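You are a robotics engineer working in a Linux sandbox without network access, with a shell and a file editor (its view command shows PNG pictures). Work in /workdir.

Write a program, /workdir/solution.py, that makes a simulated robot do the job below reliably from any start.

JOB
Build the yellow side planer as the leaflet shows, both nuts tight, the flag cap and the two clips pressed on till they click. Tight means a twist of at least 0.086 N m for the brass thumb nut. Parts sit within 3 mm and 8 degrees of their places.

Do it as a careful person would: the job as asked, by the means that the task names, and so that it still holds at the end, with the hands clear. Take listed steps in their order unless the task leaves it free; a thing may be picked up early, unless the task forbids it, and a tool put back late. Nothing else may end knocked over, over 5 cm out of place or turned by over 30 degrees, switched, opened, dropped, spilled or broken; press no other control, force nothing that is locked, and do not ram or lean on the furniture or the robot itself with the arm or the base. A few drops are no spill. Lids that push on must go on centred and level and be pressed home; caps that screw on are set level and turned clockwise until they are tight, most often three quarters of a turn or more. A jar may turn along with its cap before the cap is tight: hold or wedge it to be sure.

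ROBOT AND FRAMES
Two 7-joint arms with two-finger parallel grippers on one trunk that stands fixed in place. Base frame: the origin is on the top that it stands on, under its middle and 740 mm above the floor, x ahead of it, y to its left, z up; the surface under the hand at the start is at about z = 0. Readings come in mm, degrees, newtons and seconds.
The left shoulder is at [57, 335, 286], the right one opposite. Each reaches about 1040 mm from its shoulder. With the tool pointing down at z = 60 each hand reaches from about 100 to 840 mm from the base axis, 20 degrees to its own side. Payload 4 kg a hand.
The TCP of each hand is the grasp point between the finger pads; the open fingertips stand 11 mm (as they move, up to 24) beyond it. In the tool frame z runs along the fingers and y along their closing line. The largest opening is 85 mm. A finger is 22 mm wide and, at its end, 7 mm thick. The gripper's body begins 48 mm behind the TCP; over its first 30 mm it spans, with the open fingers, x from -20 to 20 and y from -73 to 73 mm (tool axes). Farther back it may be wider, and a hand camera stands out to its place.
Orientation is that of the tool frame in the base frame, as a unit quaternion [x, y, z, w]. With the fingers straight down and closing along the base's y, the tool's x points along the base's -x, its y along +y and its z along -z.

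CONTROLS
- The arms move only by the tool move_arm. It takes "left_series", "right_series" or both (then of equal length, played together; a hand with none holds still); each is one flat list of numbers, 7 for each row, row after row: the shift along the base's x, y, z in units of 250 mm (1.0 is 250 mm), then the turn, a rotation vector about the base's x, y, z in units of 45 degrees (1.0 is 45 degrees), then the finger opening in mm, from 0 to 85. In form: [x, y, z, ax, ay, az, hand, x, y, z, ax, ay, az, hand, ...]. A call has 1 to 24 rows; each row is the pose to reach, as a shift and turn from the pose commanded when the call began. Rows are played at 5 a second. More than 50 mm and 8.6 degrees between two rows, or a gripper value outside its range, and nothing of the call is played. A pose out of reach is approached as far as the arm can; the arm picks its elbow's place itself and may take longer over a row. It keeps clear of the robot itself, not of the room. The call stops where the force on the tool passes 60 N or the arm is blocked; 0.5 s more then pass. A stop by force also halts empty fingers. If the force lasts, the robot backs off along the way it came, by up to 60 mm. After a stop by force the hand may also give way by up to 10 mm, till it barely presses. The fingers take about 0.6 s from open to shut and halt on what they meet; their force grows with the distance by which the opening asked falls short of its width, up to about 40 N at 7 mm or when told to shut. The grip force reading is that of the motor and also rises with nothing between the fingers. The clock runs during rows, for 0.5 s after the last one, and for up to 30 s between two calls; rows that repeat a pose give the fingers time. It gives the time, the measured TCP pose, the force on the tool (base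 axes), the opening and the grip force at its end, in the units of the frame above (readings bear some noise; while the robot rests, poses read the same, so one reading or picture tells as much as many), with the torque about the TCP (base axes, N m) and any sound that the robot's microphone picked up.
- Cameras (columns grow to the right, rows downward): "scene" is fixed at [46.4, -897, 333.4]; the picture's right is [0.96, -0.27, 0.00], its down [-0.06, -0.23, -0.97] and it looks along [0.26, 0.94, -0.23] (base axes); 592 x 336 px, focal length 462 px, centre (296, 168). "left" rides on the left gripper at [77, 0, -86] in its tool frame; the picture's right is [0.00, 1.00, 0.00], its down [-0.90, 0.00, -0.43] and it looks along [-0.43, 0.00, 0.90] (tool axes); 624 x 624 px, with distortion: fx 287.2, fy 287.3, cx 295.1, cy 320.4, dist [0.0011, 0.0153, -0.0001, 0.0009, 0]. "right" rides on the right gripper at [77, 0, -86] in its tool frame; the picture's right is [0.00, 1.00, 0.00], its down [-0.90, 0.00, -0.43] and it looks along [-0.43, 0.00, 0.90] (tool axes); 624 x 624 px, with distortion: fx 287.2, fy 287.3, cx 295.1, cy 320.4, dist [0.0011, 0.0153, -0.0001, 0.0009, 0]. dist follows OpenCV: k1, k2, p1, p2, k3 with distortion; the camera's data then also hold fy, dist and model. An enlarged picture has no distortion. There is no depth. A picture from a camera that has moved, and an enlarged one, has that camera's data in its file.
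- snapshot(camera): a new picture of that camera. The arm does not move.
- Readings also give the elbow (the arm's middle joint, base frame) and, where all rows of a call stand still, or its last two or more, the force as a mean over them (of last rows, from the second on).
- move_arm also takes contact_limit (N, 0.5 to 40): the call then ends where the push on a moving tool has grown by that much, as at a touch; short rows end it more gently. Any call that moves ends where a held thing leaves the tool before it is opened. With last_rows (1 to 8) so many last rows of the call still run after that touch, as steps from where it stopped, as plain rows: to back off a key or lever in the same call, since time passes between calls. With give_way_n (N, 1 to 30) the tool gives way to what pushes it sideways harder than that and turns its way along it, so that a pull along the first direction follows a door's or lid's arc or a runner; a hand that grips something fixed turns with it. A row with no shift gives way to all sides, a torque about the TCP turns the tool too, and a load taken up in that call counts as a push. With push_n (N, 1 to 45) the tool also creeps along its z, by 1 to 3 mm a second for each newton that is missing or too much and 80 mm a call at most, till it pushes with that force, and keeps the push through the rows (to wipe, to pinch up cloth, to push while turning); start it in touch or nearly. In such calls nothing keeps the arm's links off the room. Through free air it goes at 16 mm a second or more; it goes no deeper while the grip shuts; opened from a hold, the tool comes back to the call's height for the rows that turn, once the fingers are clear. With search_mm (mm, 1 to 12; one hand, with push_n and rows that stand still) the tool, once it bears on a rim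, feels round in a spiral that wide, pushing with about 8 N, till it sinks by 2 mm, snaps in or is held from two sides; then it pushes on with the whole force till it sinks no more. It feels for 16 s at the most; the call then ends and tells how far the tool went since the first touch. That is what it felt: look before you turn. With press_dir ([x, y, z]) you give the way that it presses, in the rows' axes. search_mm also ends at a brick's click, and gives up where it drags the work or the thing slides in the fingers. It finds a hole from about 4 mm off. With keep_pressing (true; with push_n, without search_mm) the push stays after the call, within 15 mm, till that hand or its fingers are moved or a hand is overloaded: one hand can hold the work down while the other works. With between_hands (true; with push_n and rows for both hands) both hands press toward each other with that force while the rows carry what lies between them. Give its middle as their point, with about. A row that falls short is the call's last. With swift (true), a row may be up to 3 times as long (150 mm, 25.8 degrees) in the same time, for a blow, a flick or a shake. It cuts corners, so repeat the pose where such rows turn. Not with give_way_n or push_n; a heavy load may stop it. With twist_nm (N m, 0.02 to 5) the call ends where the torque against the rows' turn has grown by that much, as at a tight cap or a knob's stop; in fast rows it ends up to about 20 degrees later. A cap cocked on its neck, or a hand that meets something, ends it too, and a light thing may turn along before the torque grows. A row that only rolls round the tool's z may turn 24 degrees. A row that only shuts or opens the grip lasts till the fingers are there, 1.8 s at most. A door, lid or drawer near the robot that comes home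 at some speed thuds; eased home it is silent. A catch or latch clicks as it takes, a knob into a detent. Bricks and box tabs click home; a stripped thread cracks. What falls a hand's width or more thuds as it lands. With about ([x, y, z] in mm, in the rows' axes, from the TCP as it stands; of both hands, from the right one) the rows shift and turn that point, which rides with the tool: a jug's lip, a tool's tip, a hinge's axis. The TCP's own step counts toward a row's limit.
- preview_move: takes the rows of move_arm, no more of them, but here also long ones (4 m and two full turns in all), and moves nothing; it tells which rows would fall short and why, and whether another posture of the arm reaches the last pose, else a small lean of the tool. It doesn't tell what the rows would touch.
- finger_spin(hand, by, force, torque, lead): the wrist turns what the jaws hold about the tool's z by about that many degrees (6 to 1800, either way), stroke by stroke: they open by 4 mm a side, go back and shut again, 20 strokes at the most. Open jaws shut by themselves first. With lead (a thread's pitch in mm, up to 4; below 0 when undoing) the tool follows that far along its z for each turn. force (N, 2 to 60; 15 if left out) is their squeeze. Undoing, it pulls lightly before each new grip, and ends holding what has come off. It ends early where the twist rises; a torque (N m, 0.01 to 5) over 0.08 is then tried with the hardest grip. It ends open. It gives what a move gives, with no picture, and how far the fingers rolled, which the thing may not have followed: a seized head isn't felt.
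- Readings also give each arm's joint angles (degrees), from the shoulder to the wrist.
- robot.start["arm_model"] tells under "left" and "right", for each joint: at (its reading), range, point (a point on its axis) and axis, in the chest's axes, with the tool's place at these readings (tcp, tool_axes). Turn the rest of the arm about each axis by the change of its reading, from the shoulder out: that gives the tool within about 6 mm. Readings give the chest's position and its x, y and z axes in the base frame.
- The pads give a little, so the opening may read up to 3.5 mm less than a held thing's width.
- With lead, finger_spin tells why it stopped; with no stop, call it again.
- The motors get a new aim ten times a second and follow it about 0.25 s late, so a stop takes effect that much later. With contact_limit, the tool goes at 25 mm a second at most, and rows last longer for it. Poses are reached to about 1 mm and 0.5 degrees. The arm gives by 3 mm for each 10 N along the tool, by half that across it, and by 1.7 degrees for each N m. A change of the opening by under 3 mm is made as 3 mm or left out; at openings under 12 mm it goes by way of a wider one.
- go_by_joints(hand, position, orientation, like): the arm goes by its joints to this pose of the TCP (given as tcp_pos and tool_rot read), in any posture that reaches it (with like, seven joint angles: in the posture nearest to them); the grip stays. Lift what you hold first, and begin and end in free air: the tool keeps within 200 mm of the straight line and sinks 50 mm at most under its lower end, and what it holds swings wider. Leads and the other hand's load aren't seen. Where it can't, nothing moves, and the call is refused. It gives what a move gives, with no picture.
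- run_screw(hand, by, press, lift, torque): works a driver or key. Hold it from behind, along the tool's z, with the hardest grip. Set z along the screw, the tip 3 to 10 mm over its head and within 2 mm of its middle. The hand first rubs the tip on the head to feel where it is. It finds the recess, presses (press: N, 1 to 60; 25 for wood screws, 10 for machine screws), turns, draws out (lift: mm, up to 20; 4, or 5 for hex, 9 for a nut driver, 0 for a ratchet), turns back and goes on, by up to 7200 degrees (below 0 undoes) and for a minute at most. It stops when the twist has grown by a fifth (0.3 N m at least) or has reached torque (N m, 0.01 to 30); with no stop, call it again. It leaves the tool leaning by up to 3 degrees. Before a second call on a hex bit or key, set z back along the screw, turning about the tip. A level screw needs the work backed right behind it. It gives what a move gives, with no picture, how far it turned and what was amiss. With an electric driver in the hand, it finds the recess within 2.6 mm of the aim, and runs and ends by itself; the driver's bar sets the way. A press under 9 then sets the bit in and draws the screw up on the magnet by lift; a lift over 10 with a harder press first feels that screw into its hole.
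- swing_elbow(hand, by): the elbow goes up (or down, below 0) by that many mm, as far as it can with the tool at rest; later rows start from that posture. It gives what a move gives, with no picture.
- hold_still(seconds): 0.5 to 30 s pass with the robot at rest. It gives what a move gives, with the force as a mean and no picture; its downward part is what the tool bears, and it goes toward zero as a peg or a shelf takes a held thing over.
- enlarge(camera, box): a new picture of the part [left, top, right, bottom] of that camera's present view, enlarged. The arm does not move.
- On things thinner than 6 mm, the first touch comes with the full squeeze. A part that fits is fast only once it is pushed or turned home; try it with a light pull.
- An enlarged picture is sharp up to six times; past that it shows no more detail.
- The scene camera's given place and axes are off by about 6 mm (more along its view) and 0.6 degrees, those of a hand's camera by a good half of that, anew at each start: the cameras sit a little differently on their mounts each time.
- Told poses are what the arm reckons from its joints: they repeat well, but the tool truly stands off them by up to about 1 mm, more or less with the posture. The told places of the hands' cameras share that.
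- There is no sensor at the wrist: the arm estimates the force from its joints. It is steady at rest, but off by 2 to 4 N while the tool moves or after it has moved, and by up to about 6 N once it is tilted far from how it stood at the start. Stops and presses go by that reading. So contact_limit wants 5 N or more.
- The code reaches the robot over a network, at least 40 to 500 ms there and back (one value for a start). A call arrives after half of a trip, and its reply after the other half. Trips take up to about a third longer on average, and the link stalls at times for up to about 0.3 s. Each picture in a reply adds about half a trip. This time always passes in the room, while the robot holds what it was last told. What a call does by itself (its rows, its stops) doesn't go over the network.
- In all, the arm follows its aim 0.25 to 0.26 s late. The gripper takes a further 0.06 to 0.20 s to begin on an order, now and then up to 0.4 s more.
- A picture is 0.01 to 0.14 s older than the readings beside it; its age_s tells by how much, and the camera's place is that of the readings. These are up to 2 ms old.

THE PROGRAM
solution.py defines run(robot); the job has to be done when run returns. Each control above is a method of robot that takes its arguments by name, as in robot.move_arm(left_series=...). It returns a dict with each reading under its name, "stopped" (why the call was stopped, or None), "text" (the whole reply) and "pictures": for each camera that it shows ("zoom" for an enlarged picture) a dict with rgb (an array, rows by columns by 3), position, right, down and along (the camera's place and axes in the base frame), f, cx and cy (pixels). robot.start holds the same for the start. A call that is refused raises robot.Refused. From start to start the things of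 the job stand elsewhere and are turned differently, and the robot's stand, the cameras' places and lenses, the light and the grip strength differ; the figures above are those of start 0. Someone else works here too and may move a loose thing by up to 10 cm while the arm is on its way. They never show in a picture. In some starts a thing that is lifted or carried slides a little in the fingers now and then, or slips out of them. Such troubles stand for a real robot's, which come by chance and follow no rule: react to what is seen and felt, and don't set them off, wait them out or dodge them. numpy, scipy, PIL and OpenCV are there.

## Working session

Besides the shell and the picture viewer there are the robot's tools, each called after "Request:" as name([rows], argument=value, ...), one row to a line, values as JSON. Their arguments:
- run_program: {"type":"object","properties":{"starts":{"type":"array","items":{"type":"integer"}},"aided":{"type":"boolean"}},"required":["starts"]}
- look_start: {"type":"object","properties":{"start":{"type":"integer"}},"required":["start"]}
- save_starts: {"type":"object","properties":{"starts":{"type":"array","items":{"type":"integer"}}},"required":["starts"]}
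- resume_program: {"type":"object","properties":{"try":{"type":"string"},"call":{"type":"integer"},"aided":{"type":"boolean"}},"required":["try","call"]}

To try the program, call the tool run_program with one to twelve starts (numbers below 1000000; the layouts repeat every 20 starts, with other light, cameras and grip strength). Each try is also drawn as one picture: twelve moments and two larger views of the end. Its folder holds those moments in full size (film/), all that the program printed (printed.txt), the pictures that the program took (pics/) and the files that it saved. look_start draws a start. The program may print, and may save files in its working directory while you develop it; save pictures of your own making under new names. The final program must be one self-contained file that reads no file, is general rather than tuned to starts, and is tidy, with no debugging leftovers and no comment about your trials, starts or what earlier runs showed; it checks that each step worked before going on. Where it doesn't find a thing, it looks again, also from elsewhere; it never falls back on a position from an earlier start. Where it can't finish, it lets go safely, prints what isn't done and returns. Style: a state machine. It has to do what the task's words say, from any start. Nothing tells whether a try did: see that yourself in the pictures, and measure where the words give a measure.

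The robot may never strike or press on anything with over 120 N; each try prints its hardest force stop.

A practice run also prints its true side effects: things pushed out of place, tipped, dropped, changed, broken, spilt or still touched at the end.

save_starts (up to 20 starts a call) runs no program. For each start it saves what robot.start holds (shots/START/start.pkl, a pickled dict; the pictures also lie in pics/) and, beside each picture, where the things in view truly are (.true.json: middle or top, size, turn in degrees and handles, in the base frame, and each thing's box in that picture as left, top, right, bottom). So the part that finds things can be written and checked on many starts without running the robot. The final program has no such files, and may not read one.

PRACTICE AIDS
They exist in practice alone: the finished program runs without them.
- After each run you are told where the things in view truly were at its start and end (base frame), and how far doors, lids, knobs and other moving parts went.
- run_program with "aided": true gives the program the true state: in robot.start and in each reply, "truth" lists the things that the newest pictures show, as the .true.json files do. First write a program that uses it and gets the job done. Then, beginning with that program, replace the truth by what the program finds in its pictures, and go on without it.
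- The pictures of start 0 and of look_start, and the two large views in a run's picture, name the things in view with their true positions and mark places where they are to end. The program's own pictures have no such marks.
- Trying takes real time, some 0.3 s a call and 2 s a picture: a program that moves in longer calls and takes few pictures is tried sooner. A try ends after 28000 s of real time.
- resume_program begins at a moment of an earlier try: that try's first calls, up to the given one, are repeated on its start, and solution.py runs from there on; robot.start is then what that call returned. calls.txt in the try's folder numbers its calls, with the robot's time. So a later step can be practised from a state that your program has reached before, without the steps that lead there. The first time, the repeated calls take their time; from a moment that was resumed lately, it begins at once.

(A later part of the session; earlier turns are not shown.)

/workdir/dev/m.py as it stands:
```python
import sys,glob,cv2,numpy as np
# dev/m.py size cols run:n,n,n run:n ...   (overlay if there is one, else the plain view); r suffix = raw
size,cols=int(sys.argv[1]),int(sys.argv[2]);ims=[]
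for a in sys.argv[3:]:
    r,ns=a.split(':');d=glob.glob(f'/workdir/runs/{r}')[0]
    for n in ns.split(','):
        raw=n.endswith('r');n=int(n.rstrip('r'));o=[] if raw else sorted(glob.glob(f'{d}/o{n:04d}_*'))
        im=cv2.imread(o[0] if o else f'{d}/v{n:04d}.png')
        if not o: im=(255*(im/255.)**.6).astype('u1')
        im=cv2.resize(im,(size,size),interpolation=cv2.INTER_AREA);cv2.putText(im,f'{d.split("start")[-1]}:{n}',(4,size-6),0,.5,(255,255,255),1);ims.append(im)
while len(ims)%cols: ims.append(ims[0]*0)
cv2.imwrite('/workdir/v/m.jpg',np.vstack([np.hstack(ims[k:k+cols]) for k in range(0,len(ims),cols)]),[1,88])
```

```bash
cd /workdir && cat src/a_geom.py src/c_fit.py; cat dev/debug.py dev/dbg2.py dev/rp.py dev/sm.py dev/lg.sh
```

```text
import collections
import contextlib
import enum
import functools
import heapq
import itertools
from dataclasses import dataclass

import cv2
import numpy as np
from scipy.spatial import ConvexHull
from scipy.spatial.distance import cdist
from scipy.spatial.transform import Rotation

EX, EY, EZ = np.eye(3)


# ---------------------------------------------------------------- poses (4 x 4, mm and degrees)

def unit(v):
    v = np.asarray(v, float)
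    return v / np.maximum(np.linalg.norm(v, axis=-1, keepdims=True), 1e-12)


def pose(rot=None, at=(0, 0, 0)):
    T = np.eye(4)
    if rot is not None:
        T[:3, :3] = rot
    T[:3, 3] = at
    return T


def shift(x=0.0, y=0.0, z=0.0):
    return pose(at=(x, y, z))


def raised(T, by):
    return shift(z=by) @ T


def rotation(vector):
    return cv2.Rodrigues(np.radians(np.asarray(vector, float)))[0]


def rotation_vector(rot):
    skew = np.array([rot[2, 1] - rot[1, 2], rot[0, 2] - rot[2, 0], rot[1, 0] - rot[0, 1]]) / 2
    cosine = (rot[0, 0] + rot[1, 1] + rot[2, 2] - 1) / 2
    if cosine < -0.9:
        return np.degrees(Rotation.from_matrix(rot[:3, :3]).as_rotvec())
    return np.degrees(skew / np.sinc(np.arctan2(np.sqrt(skew @ skew), cosine) / np.pi))


def turn(axis, degrees):
    return pose(rotation(unit(axis) * degrees))


def inv(T):
    return pose(T[:3, :3].T, -T[:3, :3].T @ T[:3, 3])


def apply(T, points):
    return np.asarray(points, float) @ T[:3, :3].T + T[:3, 3]


def nudged(T, step):
    """T shifted by step[:3] and turned about its own origin by step[3:], in the parent's axes."""
    return pose(rotation(step[3:]) @ T[:3, :3], T[:3, 3] + step[:3])


def step_between(A, B):
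    """The step for which nudged(A, step) is B."""
    return np.r_[B[:3, 3] - A[:3, 3], rotation_vector(B[:3, :3] @ A[:3, :3].T)]


def angle_between(a, b):
    return float(np.degrees(np.arccos(np.clip(unit(a) @ unit(b), -1, 1))))


def swing(a, b):
    """The smallest rotation that takes direction a to direction b."""
    axis = np.cross(unit(a), unit(b))
    if np.linalg.norm(axis) < 1e-8:
        axis = np.cross(a, EX if abs(unit(a)[0]) < 0.9 else EY)
    return rotation(unit(axis) * angle_between(a, b))


def yaw_of(T):
    return float(np.degrees(np.arctan2(T[1, 0] - T[0, 1], T[0, 0] + T[1, 1])))


def levelled(T):
    return pose(rotation(EZ * yaw_of(T)), T[:3, 3])


# ---------------------------------------------------------------- shapes

class Solid:
    """The convex hull of some corners, grown by a rounding radius."""

    def __init__(self, corners, rounding=0.0, outlined=True):
        self.corners = np.asarray(corners, float)
        self.rounding = rounding
        self.outlined = outlined
        self.planes = np.unique(np.round(ConvexHull(self.corners).equations, 4), axis=0)
        self.planes[:, 3] -= rounding

    def gap(self, points):
        return (points @ self.planes[:, :3].T + self.planes[:, 3]).max(axis=1)

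    def hides(self, eye, points, grown=0.0):
        """Which points lie behind or inside the solid, seen from the eye."""
        start = self.planes[:, :3] @ eye + self.planes[:, 3] - grown
        slope = (points - eye) @ self.planes[:, :3].T
        slope = np.where(np.abs(slope) < 1e-9, 1e-9, slope)
        cut = -start / slope
        enter = np.where(slope < 0, cut, 0.0).max(axis=1)
        leave = np.where(slope > 0, cut, 1.0).min(axis=1)
        return enter < np.minimum(leave, 1.0)

    def skin(self, spacing):
        """Points spread over the surface."""
        hull = ConvexHull(self.corners)
        points = []
        for (a, b, c), plane in zip(self.corners[hull.simplices], hull.equations):
            n = int(max(np.linalg.norm(b - a), np.linalg.norm(c - a), np.linalg.norm(c - b)) / spacing * 1.5) + 1
            i, j = np.triu_indices(n + 1)
            points.append(a + np.outer(i / n, b - a) + np.outer(1 - j / n, c - a) + plane[:3] * self.rounding)
        points = np.vstack(points)
        return points[np.unique(np.round(points / spacing), axis=0, return_index=True)[1]]


def box(xs, ys, zs, rounding=0.0, outlined=True):
    spans = [(min(s) + rounding, max(s) - rounding) for s in (xs, ys, zs)]
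    return Solid(list(itertools.product(*spans)), rounding, outlined)


def ring(x, y, z, radius, count=36):
    a = np.arange(count) * 2 * np.pi / count
    return np.c_[x + radius * np.cos(a), y + radius * np.sin(a), np.full(count, float(z))]


def lathe(profile, x=0.0, y=0.0, count=36, outlined=True):
    """A turned solid from (radius, z) pairs."""
    return Solid(np.vstack([ring(x, y, z, r, count) for r, z in profile]), outlined=outlined)


def mark(corners, facing=EZ, spacing=2.0, closed=True, trim=0.0):
    """A line on a face: rows of point, direction and the face's normal."""
    corners = np.asarray(corners, float)
    rows = []
    for a, b in zip(corners, np.roll(corners, -1, axis=0) if closed else corners[1:]):
        length = np.linalg.norm(b - a) - 2 * trim
        n = max(1, round(length / spacing))
        for s in trim + (np.arange(n) + 0.5) * length / n:
            rows.append(np.r_[a + unit(b - a) * s, unit(b - a), facing])
    return np.array(rows)


def round_mark(x, y, z, radius, facing=EZ, count=24):
    points = ring(x, y, z, radius, count)
    return np.c_[points, np.cross(EZ, unit(points - (x, y, z))), np.tile(facing, (count, 1))]


class Shape:
    """A rigid thing: convex solids, and lines on them that show in a picture."""

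    def __init__(self, solids, marks=()):
        self.solids = list(solids)
        self.marks = np.vstack(marks) if len(marks) else np.zeros((0, 9))
        self._skins = {}

    def skin(self, spacing=2.5):
        if spacing not in self._skins:
            self._skins[spacing] = np.vstack([s.skin(spacing) for s in self.solids])
        return self._skins[spacing]

    def middle(self):
        return (self.skin().min(axis=0) + self.skin().max(axis=0)) / 2

    def size(self):
        return float(np.ptp(self.skin(), axis=0).max())

    def gap(self, points):
        return np.min([s.gap(points) for s in self.solids], axis=0)

    def hides(self, T, eye, points, grown=0.0):
        back = inv(T)
        eye, points = apply(back, eye), apply(back, points)
        hidden = np.zeros(len(points), bool)
        for solid in self.solids:
            hidden |= solid.hides(eye, points, grown)
        return hidden

    def squashed(self, across, width):
        """The shape as it looks when it is pinched to that width along a direction."""
        scale = np.eye(3) - np.outer(across, across) * (1 - width / np.ptp(self.skin() @ across))
        return Shape([Solid(s.corners @ scale, s.rounding, s.outlined) for s in self.solids],
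                     [np.c_[self.marks[:, :3] @ scale, self.marks[:, 3:]]])

    def lowest(self, T):
        return min(apply(T, s.corners)[:, 2].min() - s.rounding for s in self.solids)


# ---------------------------------------------------------------- pictures, and fitting shapes to them

TONES = {       # logarithms of brightness, red over green and blue over green, against the board's wood; and their spreads
    "wood": ((-0.1, 0.01, 0.0), (0.25, 0.04, 0.05)),
    "rim": ((-0.3, -0.15, 0.1), (0.3, 0.09, 0.05)),
    "mat": ((-0.45, -0.32, 0.2), (0.3, 0.04, 0.04)),
    "teal": ((-0.7, -0.62, 0.47), (0.4, 0.1, 0.09)),
    "white": ((0.35, -0.15, 0.27), (0.2, 0.04, 0.04)),
    "grey": ((-0.35, -0.17, 0.3), (0.22, 0.05, 0.05)),
    "black": ((-1.05, -0.13, 0.27), (0.3, 0.06, 0.07)),
    "yellow": ((-0.3, 0.01, -1.18), (0.25, 0.05, 0.18)),
    "glossy yellow": ((-0.1, 0.0, -0.83), (0.18, 0.035, 0.14)),
    "brass": ((-0.3, 0.08, -0.58), (0.45, 0.12, 0.17)),
    "orange": ((-0.42, 0.63, -0.5), (0.25, 0.08, 0.1)),
    "red": ((-0.65, 0.82, 0.2), (0.45, 0.28, 0.1)),
    "blue": ((-0.45, -0.46, 0.72), (0.45, 0.16, 0.15))}
HUES = {colour: (colour,) for colour in TONES} | {      # the tones that count for a colour
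    "grey": ("grey", "black"), "black": ("grey", "black"), "yellow": ("yellow", "glossy yellow", "brass")}
USUAL_WOOD = np.array([4.9, 0.24, -0.38])
EDGE_FLOOR = 0.012      # the contrast from which a step in a picture counts as an edge
EDGE_DOUBT = 4.0        # neighbouring edge points err together, so each counts for less


class View:
    """A picture without distortion, its camera's pose, and the (shape, pose) pairs that may hide things in it."""

    def __init__(self, picture, camera, screens=(), tool=None, wood=USUAL_WOOD):
        self.picture = picture
        self.f = picture["f"]
        self.centre = np.array([picture["cx"], picture["cy"]])
        self.size = np.array(picture["rgb"].shape[1::-1])
        self.camera = camera
        self.screens = list(screens)
        self.tool = tool
        self.wood = wood

    def shrunk(self, scale):
        size = np.round(self.size * min(scale, 1.0)).astype(int)
        cx, cy = (self.centre + 0.5) * size / self.size - 0.5
        rgb = cv2.resize(self.picture["rgb"], size, interpolation=cv2.INTER_AREA)
        return View(dict(rgb=rgb, f=self.f * size[0] / self.size[0], cx=cx, cy=cy), self.camera, self.screens, self.tool, self.wood)

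    def within(self, frame):
        """The same view in another frame."""
        back = inv(frame)
        return View(self.picture, back @ self.camera, [(shape, back @ T) for shape, T in self.screens], back @ self.tool, self.wood)

    def smooth(self):
        return cv2.GaussianBlur(self.picture["rgb"].astype(np.float32), (0, 0), 0.9)

    def tones(self):
        logs = np.log(self.smooth + 4)
        return np.dstack([logs.mean(axis=2), logs[..., 0] - logs[..., 1], logs[..., 2] - logs[..., 1]])

    def colours(self):
        """For each colour, how likely each pixel is to be of it."""
        odds = {}
        for colour, (mean, spread) in TONES.items():
            away = np.square((self.tones - np.float32(self.wood + mean)) / np.float32(spread)) @ np.ones(3, np.float32)
            odds[colour] = (1 + away / 8) ** -5.5 / float(np.prod(spread))
        total = sum(odds.values())
        return {colour: odds[colour] / total for colour in TONES}

    def likeness(self, colour):
        return sum(self.colours[tone] for tone in HUES[colour])

    @property
    def eye(self):
        return self.camera[:3, 3]

    def project(self, points):
        local = (np.asarray(points, float) - self.eye) @ self.camera[:3, :3]
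        depth = np.maximum(local[..., 2], 1.0)
        return self.centre + self.f * local[..., :2] / depth[..., None], depth

    def at_height(self, pixels, z):
        flat = (np.asarray(pixels, float) - self.centre) / self.f
        rays = np.concatenate([flat, np.ones_like(flat[..., :1])], axis=-1) @ self.camera[:3, :3].T
        return self.eye + rays * ((z - self.eye[2]) / np.minimum(rays[..., 2], -1e-3))[..., None]

    def pixel_size(self, point):
        return float(self.project(point)[1] / self.f)

    def sees(self, points):
        pixels = self.project(points)[0]
        seen = np.all((pixels >= 2) & (pixels <= self.size - 3), axis=1)
        for shape, T in self.screens:
            seen &= ~shape.hides(T, self.eye, points, 0.5)
        return seen

    def outlines(self, shape, T):
        """For each solid: its outline's corners in the shape's frame, their pixels, and the rounding in pixels."""
        for solid in shape.solids:
            pixels, depth = self.project(apply(T, solid.corners))
            order = cv2.convexHull(pixels.astype(np.float32), returnPoints=False)[:, 0]
            yield solid, solid.corners[order], pixels[order], solid.rounding * self.f / depth.mean()

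    def mask(self, shape, T, grown=0.0):
        image = np.zeros(self.size[::-1], np.uint8)
        for _, corners, pixels, rounding in self.outlines(shape, T):
            polygon = np.round(np.clip(pixels, -2e4, 2e4) * 8).astype(np.int32)
            cv2.fillConvexPoly(image, polygon, 1, shift=3)
            width = int(min(2 * (rounding + grown / self.pixel_size(apply(T, corners.mean(axis=0)))), 200))
            if width > 1:
                cv2.polylines(image, [polygon], True, 1, width, shift=3)
        return image.astype(bool)


def outward(pixels):
    """Outward normals of the sides of a convex polygon, and the sides' lengths."""
    sides = np.roll(pixels, -1, axis=0) - pixels
    normals = unit(sides[:, ::-1] * (1, -1))
    if np.sum(normals * (pixels - pixels.mean(axis=0))) < 0:
        normals = -normals
    return normals, np.linalg.norm(sides, axis=1)


def edge_points(shape, T, view, spacing=5.0):
    """Where the shape's edges ought to show: points (shape's frame), picture normals, and which are outline."""
    outlines = [(s, c, p, r) + outward(p) for s, c, p, r in view.outlines(shape, T)]
    points, normals = [np.zeros((0, 3))], [np.zeros((0, 2))]
    for solid, corners, pixels, rounding, side_normals, lengths in outlines:
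        if not solid.outlined:
            continue
        ends = np.cumsum(lengths)
        along = np.arange(spacing / 2, ends[-1], max(spacing, ends[-1] / 400))
        side = np.searchsorted(ends, along)
        share = (1 - (ends[side] - along) / np.maximum(lengths[side], 1e-9))[:, None]
        local = corners[side] * (1 - share) + corners[(side + 1) % len(corners)] * share
        normal = side_normals[side]
        world = apply(T, local)
        lines = view.project(world)[0] - view.centre
        across = unit(np.c_[normal, -np.sum(normal * lines, axis=1) / view.f]) @ view.camera[:3, :3].T
        local = local + solid.rounding * across @ T[:3, :3]
        at = view.project(apply(T, local))[0]
        free = np.ones(len(at), bool)
        for other, _, polygon, grown, other_normals, _ in outlines:
            if other is not solid:
                free &= (at @ other_normals.T - np.sum(polygon * other_normals, axis=1)).max(axis=1) > grown + 1.5
        points.append(local[free])
        normals.append(normal[free])
    count = sum(map(len, points))
    if len(shape.marks):
        world = apply(T, shape.marks[:, :3])
        facing = np.sum(unit(view.eye - world) * (shape.marks[:, 6:] @ T[:3, :3].T), axis=1) > 0.2
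        facing &= ~shape.hides(T, view.eye, world + shape.marks[:, 6:] @ T[:3, :3].T * 0.3)
        shown = shape.marks[facing]
        direction = view.project(apply(T, shown[:, :3] + 0.1 * shown[:, 3:6]))[0] - view.project(world[facing])[0]
        points.append(shown[:, :3])
        normals.append(unit(direction[:, ::-1] * (1, -1)))
    points, normals = np.vstack(points), np.vstack(normals)
    outline = np.arange(len(points)) < count
    seen = view.sees(apply(T, points)) if len(points) else np.zeros(0, bool)
    return points[seen], normals[seen], outline[seen]


def sample(image, pixels):
    pixels = pixels.astype(np.float32)
    return cv2.remap(image, pixels[..., 0], pixels[..., 1], cv2.INTER_LINEAR, borderMode=cv2.BORDER_REPLICATE)


class Edges:
< truncated lines 371-390 >
...:-2], height[:, 2:]
        strength = np.where((middle >= before) & (middle > after), contrast[:, 1:-1], 0.0)
        if likeness is not None:
            inner = sample(likeness, line[:, 2:-2] - 3 * self.normals[:, None])
            outer = sample(likeness, line[:, 2:-2] + 3 * self.normals[:, None])
            strength *= np.where(self.outline[:, None], 0.3 + 1.2 * np.clip(inner - outer, -0.15, 1), 1.0)
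        fine = 0.5 * (before - after) / np.minimum(before - 2 * middle + after, -1e-6)
        best = np.argsort(-strength, axis=1)[:, :self.KEPT]
        offsets = np.take_along_axis(steps[2:-2] + np.clip(fine, -0.5, 0.5), best, axis=1)
        self.found = np.sum(pixels * self.normals, axis=1)[:, None] + offsets
        self.strength = np.take_along_axis(strength, best, axis=1)

    def misses(self, T):
        """Distance (mm) from each expected point to each step, and its change with a nudge of T."""
        world = apply(T, self.points)
        pixels, depth = self.view.project(world)
        lines = (pixels - self.view.centre) / self.view.f
        across = np.c_[self.normals, -np.sum(self.normals * lines, axis=1)] @ self.view.camera[:3, :3].T
        slope = np.c_[across, np.radians(np.cross(world - T[:3, 3], across))]
        return (self.found - np.sum(pixels * self.normals, axis=1)[:, None]) * (depth / self.view.f)[:, None], slope

    def pulls(self, T, spread):
        """The likeliest step for each point: its miss, its weight and the slope."""
        miss, slope = self.misses(T)
        strongest = self.strength.max(axis=1, keepdims=True) + 1e-9
        belief = self.strength ** 2 / (self.strength ** 2 + EDGE_FLOOR ** 2) * (0.15 + 0.85 * self.strength / strongest)
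        belief = belief * np.exp(-0.5 * (miss / spread) ** 2)
        best = belief.argmax(axis=1)[:, None]
        return np.take_along_axis(miss, best, axis=1)[:, 0], np.take_along_axis(belief, best, axis=1)[:, 0], slope


@dataclass
class Fit:
    pose: np.ndarray
    support: float        # the share of expected edge points that the pictures bear out
    count: int            # how many edge points were in view


def fit_shape(shape, expected, view, sigma, reach=2.0, likeness=None):
    """Moves a shape until its edges lie on those of the view, which it looks for within `reach` mm.

    sigma tells how far (mm, degrees; the view's axes) it may be from the expected pose.
    """
    T, stiffness = expected, np.diag(1 / np.square(np.asarray(sigma, float)))
    finest = max(0.15, 0.7 * view.pixel_size(T[:3, 3]))
    for k in range(max(0, int(np.log(reach / finest) / 0.51)) + 3):
        spread = max(finest, reach * 0.6 ** k)
        edges = Edges(shape, T, view, 2 * spread, likeness)
        if not len(edges.points):
            return Fit(T, 0.0, 0)
        for _ in range(4):
            miss, weight, slope = edges.pulls(T, spread)
            scaled = slope.T * (weight / (EDGE_DOUBT * spread) ** 2)
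            T = nudged(T, np.linalg.solve(scaled @ slope + stiffness,
                                          scaled @ miss + stiffness @ step_between(T, expected)))
    return Fit(T, float(edges.pulls(T, 2 * finest)[1].mean()), len(edges.points))


# ======== dev only
import pickle, time, traceback
np.set_printoptions(precision=1, suppress=True, linewidth=200)
DBG = dict(n=0, pic=0, fit=0, on=True)
_call = Link.call
STD = ('left_', 'right_', 'chest', 'time', 'left joints', 'right joints')
def _logged(self, control, **kw):
    DBG['n'] += 1; t0 = time.time()
    r = _call(self, control, **kw)
    h = kw.get('hand') or kw.get('camera') or ('left' if 'left_series' in kw else 'right')
    if 'left_tcp_pos' in r:
        opt = {k: v for k, v in kw.items() if k not in ('left_series', 'right_series', 'hand', 'position', 'orientation', 'like')}
        extra = [l for l in r['text'].split('\n') if l and not l.startswith(STD)]
        rows = len(kw.get(h + '_series', [])) // 7
        print(f"  #{DBG['n']} t{r['time']:.0f} {control[:6]}{rows or ''} {h[0]} {opt or ''} p{np.array(r[h+'_tcp_pos'])} F{np.array(r[h+'_ft_force'])} M{r[h+'_moment']} w{r[h+'_grip_width']} g{r[h+'_finger_force']}",
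              (f"dq{np.array(r[h+'_joint angles'])-kw['like']}" if 'like' in kw else ''), ' | '.join(extra))
    return r
Link.call = _logged
_look = Arm.look
def _look2(self, *a, **k):
    v = _look(self, *a, **k); DBG['pic'] += 1; v.tag = DBG['n']
    cv2.imwrite(f'v{v.tag:04d}.png', v.picture['rgb'][..., ::-1])
    pickle.dump(dict(f=v.f, cx=v.centre[0], cy=v.centre[1], camera=v.camera, tool=v.tool, width=self.width, arm=self.name, joints=self.joints, wood=v.wood), open(f'v{v.tag:04d}.pk', 'wb'))
    return v
Arm.look = _look2
def overlay(view, items, name):
    im = (255 * (view.picture['rgb'][..., ::-1] / 255.) ** .6).astype(np.uint8)
    for sh, T in items:
        P, n, o = edge_points(sh, T, view); u = view.project(apply(T, P))[0]
        for a, oo in zip(u, o): cv2.circle(im, tuple(np.round(a * 8).astype(int)), 8, (0, 0, 255) if oo else (255, 0, 0), -1, cv2.LINE_AA, 3)
    cv2.putText(im, name, (4, 18), 0, .6, (255, 255, 255), 2)
    cv2.imwrite(f'o{view.tag:04d}_{name.split()[0]}.jpg', im)

# ======== dev only: tracing of the job
def _wrap(cls, name, fn):
    orig = getattr(cls, name)
    def w(self, *a, **k):
        t0 = time.process_time(); r = orig(self, *a, **k); fn(self, r, time.process_time() - t0, *a, **k); return r
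    setattr(cls, name, w)
_views = []
_look3 = Arm.look
def _look4(self, *a, **k):
    v = _look3(self, *a, **k); _views[:] = [v]; return v
Arm.look = _look4
def _td(t): return f"{t.kind.name[:10]}{t.middle} up{t.pose[2,:3]}"
def _sd(s): return f"{_td(s.thing)} s{s.support:.2f} f{s.fill:.2f} v{s.seen:.2f} w{s.worth:.2f}{'' if s.sure else ' UNSURE'}"
def _ov(items, name):
    try: overlay(_views[0], items, name)
    except Exception as e: print('overlay', e)
def _identify(self, r, dt, arm, outline, *a, **k):
    print(f"   id#{DBG['n']} {_sd(r)} {dt:.1f}s"); _ov([(r.thing.kind.shape, r.thing.pose)], 'id')
_wrap(Eyes, 'identify', _identify)
_recs = []
_wrap(Patch, 'recognise', lambda self, r, *a, **k: _recs.append(r))
def _confirm(self, r, dt, arm, thing):
    r = _recs[-1]
    print(f"   confirm#{DBG['n']} {_sd(r)} d{step_between(thing.pose, r.thing.pose)}"); _ov([(r.thing.kind.shape, r.thing.pose)], 'pre')
_wrap(Eyes, 'confirm', _confirm)
def _inhand(self, r, dt, arm, kind, held):
    print(f"   inhand#{DBG['n']} d{step_between(held, r.pose)} s{r.support:.2f} n{r.count} w{arm.width} {dt:.1f}s"); _ov([(_fits[-1][0], _views[0].tool @ r.pose)], 'hand')
_wrap(Eyes, 'in_hand', _inhand)
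_fit = fit_shape; _fits = []
def fit_shape(shape, expected, view, *a, **k):
    r = _fit(shape, expected, view, *a, **k); _fits.append((shape, expected, r)); del _fits[:-12]; return r
def _base(self, r, dt, *a, **k):
    L = [x for x in _fits if x[0] in IN_JIG.values()]; sh, e, f0 = L[0]; f = max((x[2] for x in L), key=lambda f: f.support + .02 * (f is f0)); _fits.clear()
    print(f"   base#{DBG['n']} d{step_between(e, f.pose)} s{f.support:.2f}/{f0.support:.2f} n{f.count}"); _ov([(sh, f.pose)], 'base')
_wrap(Eyes, 'base', _base)
def _atseat(self, r, dt, arm, kind, seat, *a, **k):
    ok, r = r, _fits[-1][2]
    print(f"   seat#{DBG['n']} {'' if ok else 'BAD '}{kind.name[:10]} d{step_between(seat, r.pose)} s{r.support:.2f} n{r.count}"); _ov([(kind.shape, r.pose)], 'seat')
_wrap(Eyes, 'at_seat', _atseat)
_wrap(Eyes, 'calibrate', lambda self, r, dt, arm: print('   cal', arm.name, step_between(arm.NOMINAL_MOUNT, arm.mount), r[:3, 3], f'yaw {yaw_of(r):.2f} s{_fits[-2][2].support:.2f} {_fits[-1][2].support:.2f}'))
_wrap(Eyes, 'survey', lambda self, r, dt: print('   surveyed; missing', {k.name: n for k, n in self.unfound().items()}, 'clutter', len(self.world.clutter)))
def _chosen(self, p, dt, things, step, barred):
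    if not p: print('== NO PLAN', step.kind.name, f'{dt:.0f}s'); return
    print(f"== {_td(p.thing)} {p.arm.name[0]} c{p.cost:.1f} lean {lean(p.thing.pose @ p.grip.taking):.0f}/{lean(p.goal.pose @ p.grip.tool):.0f} w{p.grip.width:.0f}/{p.opening:.0f} g{p.grip.cost:.1f}",
          '' if p.goal.step else f'VIA {p.goal.pose[:3,3]} up{p.goal.pose[2,:3]}', 'skew' if np.abs(p.grip.tool - p.grip.taking).max() > .01 else '', f'{dt:.0f}s')
_wrap(Planner, 'choose', _chosen)
_wrap(Job, 'lower', lambda self, r, dt, goal, early: print(f"   lower#{DBG['n']} {'ok' if r else 'MISS'} h{self.plan.thing.kind.height(self.plan.arm.tool @ self.held, self.seat):.1f} e{early:.0f}"))
_wrap(Arm, 'feel', lambda self, r, dt, goal, *a, **k: print(f"   feel#{DBG['n']} {'hit' if r else 'free'} d{step_between(goal, self.tool)} F{self.reading('ft_force')}"))
_KS = PARTS + [HULL]
def _save(job, state):
    w, p = job.world, job.plan
    th = lambda t: (_KS.index(t.kind), t.pose)
    d = dict(state=state, arms=[(a.mount, a.wood, a.offset, a.aim, a.opening) for a in job.arms], board=w.board, hull=w.hull and w.hull.pose,
             seats={STEPS.index(s): T for s, T in w.seats.items()}, loose=[th(t) for t in w.loose], clutter=[p_.corners for p_ in w.clutter],
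             held=job.held, seat=job.seat, calibrated=job.calibrated, n=DBG['n'], inspected=[(s and STEPS.index(s), n) for s, n in job.inspections.items()],
             plan=p and (job.arms.index(p.arm), th(p.thing), w.loose.index(p.thing) if p.thing in w.loose else None, (p.grip.tool, p.grip.taking, p.grip.width), (p.goal.pose, p.goal.step and STEPS.index(p.goal.step)), p.opening, p.joints))
    pickle.dump(d, open(f"s{DBG['n']:04d}_{state}.pk", 'wb'))
def _load(job, d):
    w = job.world; th = lambda e: Thing(_KS[e[0]], e[1])
    for a, e in zip(job.arms, d['arms']): a.mount, a.wood, a.offset, a.aim, a.opening = e
    w.seats = {STEPS[k]: T for k, T in d['seats'].items()}; w.set_board(d['board']); w.set_hull(d['hull'])
    w.loose = [th(e) for e in d['loose']]; w.clutter = [Pillar(c) for c in d['clutter']]
    job.held, job.seat, job.calibrated = d['held'], d['seat'], d['calibrated']; DBG['n'] = d['n']; job.inspections.update({s if s is None else STEPS[s]: n for s, n in d['inspected']})
    if d['plan']:
        a, t, k, g, go, o, j = d['plan']
        job.plan = Plan(job.arms[a], th(t) if k is None else w.loose[k], Grip(*g), Goal(go[0], None if go[1] is None else STEPS[go[1]]), o, j, 0)
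    return State[d['state']]
def _stated(name):
    orig = getattr(Job, name.lower())
    def w(self):
        _save(self, name); print(f"[{name} #{DBG['n']} t{self.link.readings['time']:.0f}]"); return orig(self)
    setattr(Job, name.lower(), w)
for _s in State:
    if _s is not State.END: _stated(_s.name)
RESUME = None; PATIENCE = 4
def run(robot):
    import builtins, sys, io
    log = open('log.txt', 'w'); real = sys.stdout; sys.stdout = log
    t0 = time.time()
    try:
        if RESUME:
            s0 = pickle.load(open(RESUME.rsplit('/', 1)[0] + '/start0.pk', 'rb'))
            robot.start.update(s0)
            job = Job(robot); job.run(_load(job, pickle.load(open(RESUME, 'rb'))))
        else:
            pickle.dump({k: robot.start[k] for k in ('arm_model', 'pictures', 'chest position')}, open('start0.pk', 'wb'))
            Job(robot).run()
    except Exception:
        traceback.print_exc(file=log)
    finally:
        sys.stdout = real; log.close()
    import re
    L = open('log.txt').read().split('\n')
    for l in L:
        if re.match(r'[A-Z_]+: |Not done|The planer|\w*Error|== NO', l): print(l[:160])
    print(f"calls {DBG['n']} pics {DBG['pic']} real {time.time() - t0:.0f}s cpu {time.process_time():.0f}s")
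# offline replay of saved states and views
from data import *
import time,types,re
_src=open('/workdir/dev/dbg2.py').read(); _KS=PARTS+[HULL]; DBG={}
exec(_src[_src.index('def _load'):_src.index('def _stated')])
def rundir(r): return glob.glob(f'/workdir/runs/{r}')[0]
def setarm(arm,tool,joints,width):
    R=arm.link.readings; R[arm.name+'_tcp_pos']=tool[:3,3]-arm.offset; R[arm.name+'_tool_rot']=Rotation.from_matrix(tool[:3,:3]).as_quat()
    R[arm.name+'_joint angles']=joints; R[arm.name+'_grip_width']=width
def job_at(r,n,state='*'):
    d=rundir(r); s0=pickle.load(open(d+'/start0.pk','rb'))
    for h in ('left','right'): s0.update({h+'_tcp_pos':[0,0,0],h+'_tool_rot':[0,1,0,0],h+'_grip_width':85,h+'_joint angles':[0]*7,h+'_finger_force':30})
    job=Job(types.SimpleNamespace(start=s0)); f=[f for f in sorted(glob.glob(f'{d}/s[0-9]*_{state}.pk'),key=os.path.getmtime) if int(f.split('/')[-1][1:5])<=n][-1]
    job.state=_load(job,pickle.load(open(f,'rb'))); job.dir=d
    return job
def use_view(job,n):
    v=loadd(job.dir,n); v.wood=v.info['wood']; arm=job.arms[v.info['arm']=='right']; setarm(arm,v.tool,v.info['joints'],v.info['width'])
    base=list(v.screens)
    def look(*a,**k): v.screens=list(base); return v
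    arm.look=look; return arm,v
def loglines(r): return open(rundir(r)+'/log.txt').read().split('\n')
# dev/sm.py run : only the remarkable lines of each log
import sys,glob,re
for d in sorted(sum([glob.glob(f'/workdir/runs/{a}*') for a in sys.argv[1:] if a[0]!='-'],[])):
    print('#####',d.split('/')[-1]); plan=''; shown=True
    for l in open(d+'/log.txt').read().split('\n'):
        l=re.sub(r'; the commanded pose.*','',l); out=False
        if l.startswith('== '):
            plan=l; shown=False; m=re.search(r' c([\d.]+) ',l); out='VIA' in l or 'NO PLAN' in l or 'skew' in l or '-p' in sys.argv
            if out: print(l[:170]); shown=True
            continue
        s=re.search(r' s([01]\.\d\d)',l); s=float(s.group(1)) if s else 1
        dd=re.search(r' d\[([^\]]*)\]',l); dd=[float(x) for x in dd.group(1).split()] if dd else [0]*6
        if re.match(r'[A-Z_]+: |Not done|The planer|\w*Error|Traceback|  File|\[SET_ASIDE',l): out=True
        elif 'surveyed' in l: out='missing {}' not in l
        elif l.startswith('   confirm'): out='UNSURE' in l or s<.62 or max(map(abs,dd[:3]))>5
        elif l.startswith('   inhand'): out=s<.75 or max(map(abs,dd[:3]))>1.5 or max(map(abs,dd[3:]))>3
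        elif l.startswith('   base'): out=max(s,float(l.split('/')[1][:4]))<.88 or int(l.split(' n')[-1])<70
        elif l.startswith('   seat'): out='BAD' in l or s<.75 or max(map(abs,dd[:2]))>1.5 or abs(dd[2])>2.8
        elif l.startswith('   lower'): out='MISS' in l
        elif 'search_mm' in l: l=l.split(' p[')[0][:14]+' SEARCH '+l.split('since the first touch:')[-1][:110]; out=True
        elif l.startswith('  #'): out=bool(re.search(r"contact_limit': 1[38]|heard: (?!snap)|left the tool|short|reach|blocked|passed|cracks",l)); l=re.sub(r' F\[.* w',' w',l)
        if out:
            if not shown: print(plan[:150]); shown=True
            print(l[:210])
#!/bin/bash
# dev/lg.sh 014_start0 [all]
f=$(ls -d /workdir/runs/$1*)/log.txt
if [ -z "$2" ]; then sed 's/; the commanded pose.*//' $f | grep -v -E '^  #[0-9]+ .* g[0-9.]+ (dq\[.*\])? ?( ?stopped in row [0-9]+ \([a-z]+ hand\): the force on the tool changed by as much as was asked)?$' | cut -c1-260; else sed 's/; the commanded pose.*//' $f | cut -c1-300; fi
```

```bash
cd /workdir && python3 dev/sm.py 021_start50 | tail -30; dev/lg.sh 021_start50 all | awk '/== cover/{f=1} f' | head -60 | cut -c1-250
```

```text
##### 021_start50
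== slug[237.5 338.2  27. ] up[-0. -0.  1.] l c0.9 lean 20/20 w15/27 g0.0   4s
   inhand#64 d[-0.6  0.   1.8  0.   1.1  0. ] s0.87 n121 w14.8 0.5s
== slug[202.4 285.9   9. ] up[0. 0. 1.] r c2.3 lean 0/0 w15/23 g1.0 VIA [ 465.2 -305.1   18. ] up[0. 0. 1.]  8s
[SET_ASIDE #103 t216]
== long foam [321.9 232.8  26.9] up[-0. -0.  1.] l c1.0 lean 0/0 w49/61 g0.0   1s
   inhand#136 d[-0.5  0.1  2.1 -0.2 -1.2 -0.1] s0.91 n240 w42.1 0.7s
== short foam[307.3 330.6  27. ] up[-0. -0.  1.] l c1.1 lean 10/10 w49/61 g0.4   1s
  #152 t288 move_a1 l  p[319.5 332.6  51.6] w44.6 g2.4  stopped in row 1 (left hand): the held thing left the tool
CARRY: the short foam float has slipped out of the fingers
== short foam[304.8 330.7  27. ] up[0. 0. 1.] l c1.1 lean 10/10 w49/61 g0.0   1s
   inhand#181 d[-2.   0.4  1.1  0.  -6.8  0.1] s0.99 n144 w42.5 0.8s
   lower#181 MISS h4.0 e3
== cover[450.  286.5  33.4] up[0. 0. 1.] l c0.9 lean 0/0 w10/22 g0.0   0s
   confirm#204 cover[451.  287.2  32.5] up[-0. -0.  1.] s0.97 f0.29 v0.82 w1.48 UNSURE d[ 1.1  0.8 -0.8  0.3 -0.2  0.1]
  #219 t418 move_a2 l {'contact_limit': 13.5} p[299.1   1.9  75.9] w10.4 g27.3  
   seat#223 BAD cover d[ 1.1  0.3  4.5  1.2 -1.9 -0.1] s0.97 n245
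RELEASE: the cover is not on its seat
   surveyed; missing {'cover': 1} clutter 1
CHOOSE: no cover is to be seen
Traceback (most recent call last):
  File "solution.py", line 2306, in run
  File "solution.py", line 1883, in run
  File "solution.py", line 2290, in w
  File "solution.py", line 1908, in survey
  File "solution.py", line 2224, in w
  File "solution.py", line 1731, in survey
  File "solution.py", line 1777, in sweep
TypeError: can't multiply sequence by non-int of type 'numpy.bool'
== cover[450.  286.5  33.4] up[0. 0. 1.] l c0.9 lean 0/0 w10/22 g0.0   0s
[APPROACH #200 t378]
  #201 t380 move_a1 l  p[329.9   9.2 217.9] F[ 0.7 -0.1  0.6] M[-0.09, 0.29, -0.22] w85.3 g0.0  
  #202 t392 go_by_ l  p[479.7 289.7 217.9] F[-0.1  0.3 -0.4] M[-0.11, -0.06, -0.13] w85.3 g0.0 dq[ 0.6 -0.4  0.5  0.  -0.2  0.3 -0. ] 
  #203 t394 move_a5 l  p[480.1 289.7 114.2] F[-1.   0.8  0.5] M[-0.12, -0.16, 0.06] w22.3 g0.2  
   confirm#204 cover[451.  287.2  32.5] up[-0. -0.  1.] s0.97 f0.29 v0.82 w1.48 UNSURE d[ 1.1  0.8 -0.8  0.3 -0.2  0.1]
[GRASP #204 t394]
  #205 t395 move_a1 l  p[480.5 291.  103.7] F[-0.4  0.1  0.1] M[-0.06, -0.02, 0.03] w22.7 g0.0  
  #206 t397 move_a9 l {'contact_limit': 10.0} p[481.  290.8  58.6] F[-0.6  2.   1.2] M[-0.45, -0.02, 0.17] w22.3 g0.0  
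   feel#206 free d[-0.   0.3  0.1  0.2  0.3 -0.1] F[-0.6  2.   1.2]
  #207 t399 move_a1 l  p[481.1 290.8  58.3] F[-0.5  2.1  1.3] M[-0.35, -0.04, 0.16] w10.1 g27.7  
  #208 t400 move_a4 l  p[481.3 290.7  83.6] F[-1.8  1.  -1.2] M[-0.25, -0.18, -0.08] w10.1 g27.8  
[CARRY #208 t400]
   inhand#209 d[ 0.  -0.6 -0.2  0.1 -0.4 -0.2] s0.96 n185 w10.1 0.1s
  #210 t406 move_a24 l  p[394.3  98.3 137.5] F[-0.6  2.8 -0.8] M[-0.47, 0.17, -0.01] w10.1 g28.2  
  #211 t409 move_a15 l  p[298.8   1.7 116.5] F[ 0.3  0.7 -1.2] M[-0.14, 0.23, 0.01] w10.1 g27.5  
[INSERT #211 t409]
  #212 t410 move_a4 l  p[388.9   2.3 146.2] F[-0.3  0.7 -1.6] M[-0.27, 0.03, 0.1] w10.1 g27.4  
   base#213 d[ 0.   0.3 -0.  -0.   0.  -0. ] s1.00/1.00 n141
  #214 t412 move_a4 l  p[298.8   2.1 117.1] F[0.3 2.5 0.7] M[-0.37, 0.08, 0.09] w10.1 g27.8  
   inhand#215 d[ 0.1 -0.2  0.2 -0.1 -0.   0.1] s0.98 n185 w10.1 0.1s
  #216 t414 move_a3 l  p[299.1   2.1 106.3] F[-0.5  0.6 -1.2] M[-0.15, -0.04, 0.09] w10.1 g27.6  
  #217 t417 move_a12 l {'contact_limit': 8.0} p[299.2   2.3  76.4] F[-0.5 -0.8 -2.2] M[0.06, 0.05, 0.0] w10.1 g27.4  stopped in row 12 (left hand): the force on the tool changed by as much as was asked
   feel#217 hit d[ 0.  -0.1  5.8  0.2 -0.1 -0.1] F[-0.5 -0.8 -2.2]
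   inhand#218 d[-0.5 -0.6 -0.7  0.6 -0.7  0.1] s0.97 n168 w10.1 0.1s
  #219 t418 move_a2 l {'contact_limit': 13.5} p[299.1   1.9  75.9] F[-2.2  1.4  8.4] M[-0.05, -0.18, 0.06] w10.4 g27.3  
   feel#219 free d[-0.1 -0.5  5.3  0.1 -0.7  0.1] F[-2.2  1.4  8.4]
   inhand#220 d[-0.2 -0.4 -0.7  0.6 -0.2  0.1] s0.98 n163 w10.4 0.1s
   lower#220 ok h7.1 e0
[RELEASE #220 t418]
  #221 t419 move_a1 l  p[299.1   2.2  76. ] F[-0.6  0.6  0.4] M[-0.15, -0.07, 0.02] w18.4 g0.0  
  #222 t420 move_a3 l  p[299.    2.3 117.2] F[-0.3  1.1 -0.9] M[-0.32, 0.02, -0.14] w18.4 g0.1  
   seat#223 BAD cover d[ 1.1  0.3  4.5  1.2 -1.9 -0.1] s0.97 n245
RELEASE: the cover is not on its seat
[RECOVER #223 t420]
[SURVEY #223 t420]
  #224 t422 move_a3 l  p[299.1   2.4 216.8] F[ 0.  -0.2  0. ] M[-0.04, 0.07, -0.15] w18.4 g0.0  
  #225 t429 go_by_ l  p[283.9 148.4 396.3] F[0.4 0.8 0. ] M[-0.13, 0.18, -0.07] w18.4 g0.0 dq[-2.   0.2 -2.  -0.6 -0.3  0.5 -0.2] 
  #226 t430 move_a2 l  p[284.1 148.4 396.2] F[ 0.3  1.  -0.1] M[-0.15, 0.16, -0.08] w85.3 g0.1  
   id#228 tow arm[487.4  40.3  47.4] up[-0.  0.  1.] s0.92 f0.80 v1.00 w2.00 2.0s
  #229 t441 go_by_ l  p[341.7 430.5 526.5] F[-0.5  0.1  0.6] M[-0.05, -0.15, -0.07] w85.3 g0.1 dq[ 4.3  0.   3.  -0.5  0.9  0.7 -0.9] 
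  #230 t449 go_by_ r  p[ 285.  -279.8  396. ] F[0.5 0.  0.2] M[0.06, 0.11, -0.07] w85.3 g0.0 dq[-1.3  0.2 -1.1 -0.4 -0.2  0.2  0.4] 
  #232 t458 go_by_ r  p[ 253.9 -559.2  526.3] F[ 0.8 -1.2  0.4] M[0.29, 0.17, 0.0] w85.3 g0.0 dq[ 2.1  0.1  1.4 -0.6  0.6  0.5 -0.6] 
  #233 t467 go_by_ l  p[399.2 328.8 396.3] F[-0.1  0.1  0.2] M[0.02, 0.15, 0.01] w85.3 g0.1 dq[ 0.6 -0.7  1.1 -0.3 -0.6  0.3  0.4] 
  #235 t476 go_by_ l  p[342.3 430.4 526.6] F[ 0.5 -0.2 -0.2] M[-0.01, 0.11, -0.07] w85.3 g0.0 dq[-0.7  0.1 -0.9 -0.7  0.1  0.6 -0.1] 
  #236 t485 go_by_ r  p[ 400.2 -449.8  396.1] F[-0.3 -1.6 -0.3] M[0.38, -0.01, -0.02] w85.3 g0.0 dq[-3.3 -0.1 -4.  -0.4  0.6  0.4 -0.7] 
  #238 t494 go_by_ r  p[ 254.3 -559.5  525.5] F[ 1.3 -0.8 -0.4] M[0.13, 0.17, -0.07] w85.3 g0.1 dq[ 1.5  0.2  1.4 -0.5 -0.1  0.4  0. ] 
  #239 t501 go_by_ l  p[369.4  -1.1 252.7] F[-0.3  1.4  0.6] M[-0.11, 0.19, 0.01] w85.3 g0.1 dq[-1.9  0.1 -3.1 -0.5  1.3  0.5 -1.4] 
  #241 t509 go_by_ l  p[341.8 430.8 526.5] F[ 0.2 -0.1 -0.6] M[0.04, -0.09, -0.01] w85.3 g0.0 dq[ 4.4 -0.1  3.  -0.4  1.   0.5 -1.2] 
  #242 t517 go_by_ r  p[ 369.7 -149.4  252. ] F[ 2.4 -0.8  0.8] M[0.27, 0.43, -0.12] w85.3 g0.1 dq[-4.3  0.1 -5.3 -0.4  1.1  0.4 -1.1] 
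  #244 t526 go_by_ r  p[ 254.3 -559.2  525.8] F[ 1.3 -1.3 -0.6] M[0.2, 0.28, -0.19] w85.3 g0.2 dq[ 2.   0.   1.4 -0.4  0.4  0.3 -0.5] 
  #245 t533 go_by_ l  p[329.6  59.  352.1] F[-0.1  2.   0.1] M[-0.36, 0.12, 0.02] w85.3 g0.1 dq[-0.5 -0.  -0.7 -0.3  0.   0.3  0.1] 
  #247 t541 go_by_ l  p[341.9 430.2 526.8] F[-0.4  0.1  0.4] M[0.04, -0.1, -0.16] w85.3 g0.0 dq[ 3.8  0.   2.5 -0.6  0.8  0.7 -0.8] 
  #248 t547 go_by_ r  p[ 329.7 -190.   352. ] F[ 0.  -1.8 -0.4] M[0.49, 0.14, -0.09] w85.3 g0.1 dq[-20.9   0.5 -20.6  -0.9  -0.1   0.4   0.5] 
  #250 t554 go_by_ r  p[ 253.9 -559.2  526. ] F[ 1.3  1.6 -0.5] M[-0.12, 0.29, -0.17] w85.3 g0.1 dq[ 2.9  0.1  2.5 -0.5  0.2  0.5 -0.3] 
  #251 t559 go_by_ l  p[328.8 329.1 302.3] F[-0.4  1.2  0.3] M[-0.08, 0.08, 0.09] w85.3 g0.0 dq[-0.1 -0.2 -0.5 -0.3  0.1  0.5 -0.3] 
  #253 t565 go_by_ l  p[341.8 430.4 525.9] F[-1.3  0.2 -0.5] M[-0.09, -0.27, 0.03] w85.3 g0.1 dq[ 0.3  0.   0.1 -0.4  0.   0.4 -0.2] 
  #254 t571 go_by_ r  p[ 330.4 -419.4  301.9] F[ 0.1 -1.4  0.2] M[0.38, -0.02, -0.03] w85.3 g0.1 dq[-5.1 -0.  -5.1 -0.4 -0.1  0.3 -0. ] 
   surveyed; missing {'cover': 1} clutter 1
[CHOOSE #255 t571]
```

```bash
cd /workdir && dev/lg.sh 021_start50 | grep -E "seat#|base#" | tail -16; python3 dev/m.py 620 2 021_start50:213r,220r,223r,194r; ls runs/021_start50/ | grep -E "v0(19|2[012]).*png"
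```

```text
   base#119 d[-0.5 -0.3  0.1  0.   0.  -0. ] s0.98/0.98 n239
   seat#126 slug d[ 0.1  0.1  0.2  0.2  0.3 -0.1] s0.93 n87
   base#138 d[ 0.3 -0.1  0.1 -0.1 -0.  -0.1] s0.99/0.99 n155
   seat#145 long foam  d[ 0.1 -0.3  0.5 -0.   0.1  0.1] s1.00 n238
   base#177 d[ 0.3 -0.1  0.1  0.  -0.   0. ] s0.98/0.98 n198
   base#183 d[-0.3 -0.7  0.1  0.1 -0.  -0.2] s0.98/0.98 n195
   seat#190 short foam d[-0.2  0.6  0.7  0.1 -0.1 -0.2] s0.99 n215
   base#194 d[ 0.2 -0.   0.1 -0.  -0.   0. ] s0.93/0.93 n406
   seat#195 slug d[ 0.   0.3 -1.2 -0.4  0.1 -0. ] s0.90 n67
   seat#196 slug d[ 0.3  0.4 -0.3 -0.6  0.8 -0. ] s0.86 n65
   seat#197 slug d[-0.2  0.4 -0.7 -0.8 -0.2 -0. ] s0.81 n66
   seat#198 slug d[ 0.  -0.2 -0.5  0.   0.3  0. ] s0.88 n67
   seat#199 long foam  d[-0.1  0.2 -0.1 -0.1 -0.1  0.1] s0.99 n174
   seat#200 short foam d[-0.2  0.3  0.2 -0.2 -0.2 -0.3] s0.99 n124
   base#213 d[ 0.   0.3 -0.  -0.   0.  -0. ] s1.00/1.00 n141
   seat#223 BAD cover d[ 1.1  0.3  4.5  1.2 -1.9 -0.1] s0.97 n245
v0190.png
v0194.png
v0195.png
v0196.png
v0197.png
v0198.png
v0199.png
v0200.png
v0204.png
v0209.png
v0213.png
v0215.png
v0218.png
v0220.png
v0223.png
v0227.png
v0228.png
```

View /workdir/v/m.jpg

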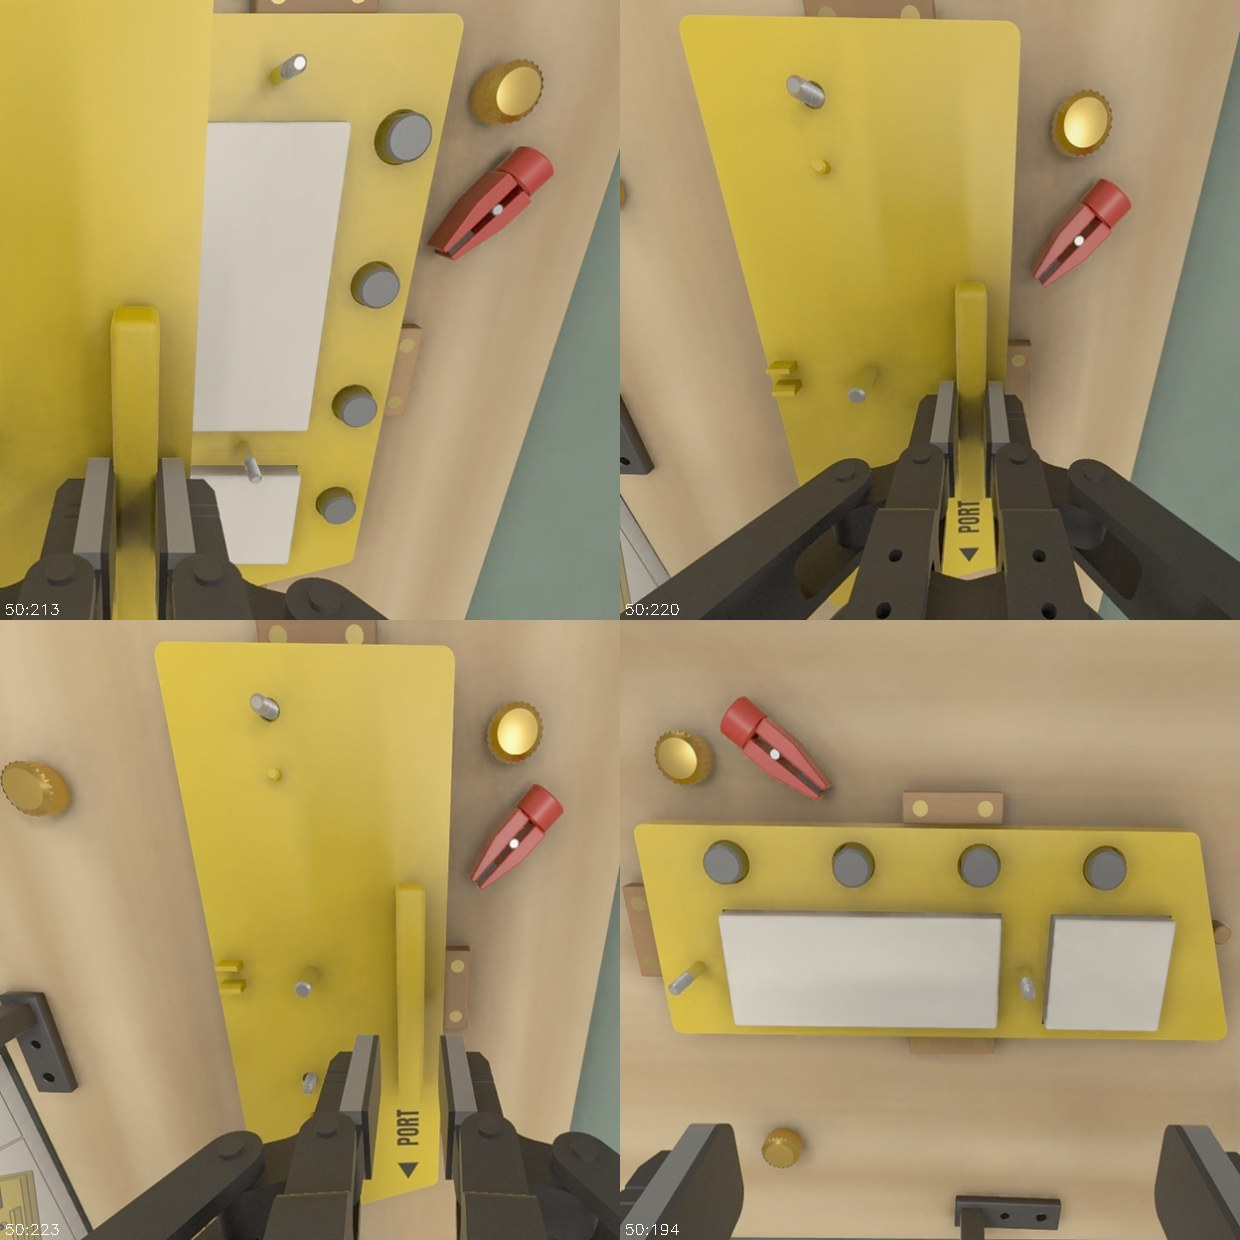

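```bash
cd /workdir && dev/lg.sh 021_start48 all | awk '/== red clip/{f=1} f' | grep -v dq | sed -n 1,60p | cut -c1-230 | grep -E "==|INSERT|lower|search|#41[0-9]|feel"; ls runs/021_start48 | grep -v -E "^[vos][0-9]"; cat runs/021_start48/printed.txt | tail -20
```

```text
== red clip[ 250.9 -254.5   25.3] up[-1.   0.1 -0. ] l c1.2 lean 5/0 w15/27 g0.2 VIA [445.4 202.6  25.9] up[-1.  0.  0.]  1s
   feel#388 free d[-0.  -0.  -0.1 -0.1 -0.   0.1] F[ 0.  -0.9  0.9]
   feel#396 free d[ 0.4 -0.2  2.4  0.   0.  -0. ] F[-1.2 -0.3  5.4]
== red clip[435.  184.6  25.9] up[-1.  0.  0.] l c3.2 lean 30/60 w15/27 g0.2   0s
   feel#404 free d[-0.3  0.4 -0.4 -0.   0.   0.3] F[-0.9 -1.7  0.6]
[INSERT #409 t1009]
   base#410 d[ 0.9  0.3 -2.3 -0.1 -0.1  0.1] s0.93/0.93 n231
   inhand#411 d[ 0.1  0.1  0.2 -0.1  0.3  0.2] s0.94 n149 w14.9 0.1s
  #412 t1011 move_a3 l  p[364.8  28.4 133.7] F[ 1.1 -0.5  0.3] M[0.18, 0.03, 0.06] w14.9 g47.4  
  #413 t1013 move_a6 l {'contact_limit': 8.0} p[364.7  28.3 130.8] F[1.2 0.  0.7] M[0.15, 0.04, 0.16] w14.9 g47.0  stopped in row 4 (left hand): the force on the tool changed by as much as was asked
   feel#413 hit d[-0.2 -0.1 12.4 -0.1 -0.1 -0.3] F[1.2 0.  0.7]
   inhand#414 d[-0.1  0.   0.  -0.   0.4 -0. ] s0.95 n147 w14.9 0.1s
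  #415 t1015 move_a5 l {'contact_limit': 18.0} p[365.2  28.2 130.5] F[ 1.7 -0.1  0.8] M[0.14, 0.03, 0.18] w14.9 g46.9  stopped in row 5 (left hand): the force on the tool changed by as much as was asked
   feel#415 hit d[ 0.3 -0.2 12.1  0.   0.1 -0.1] F[ 1.7 -0.1  0.8]
   inhand#416 d[ 0.   0.   0.  -0.   0.1  0. ] s0.94 n149 w14.9 0.1s
  #417 t1033 move_a1 l {'push_n': 12, 'search_mm': 4, 'press_dir': [0, 0, -1]} p[364.9  28.8 122.9] F[5.6 7.1 8.7] M[0.37, 0.15, -0.1] w14.9 g47.0  the left tool went since the first touch: [-0.9, 0.4, 0.1] | the left forearm lean
   inhand#419 d[-0.1  0.  -0.1 -0.   0.1 -0. ] s0.95 n148 w14.9 0.1s
   lower#419 ok h2.3 e0
[PRESS #419 t1034]
calls.txt
film
film.png
log.txt
pics
printed.txt
solution.py
start0.pk
The planer is built.
calls 479 pics 146 real 2072s cpu 65s
```

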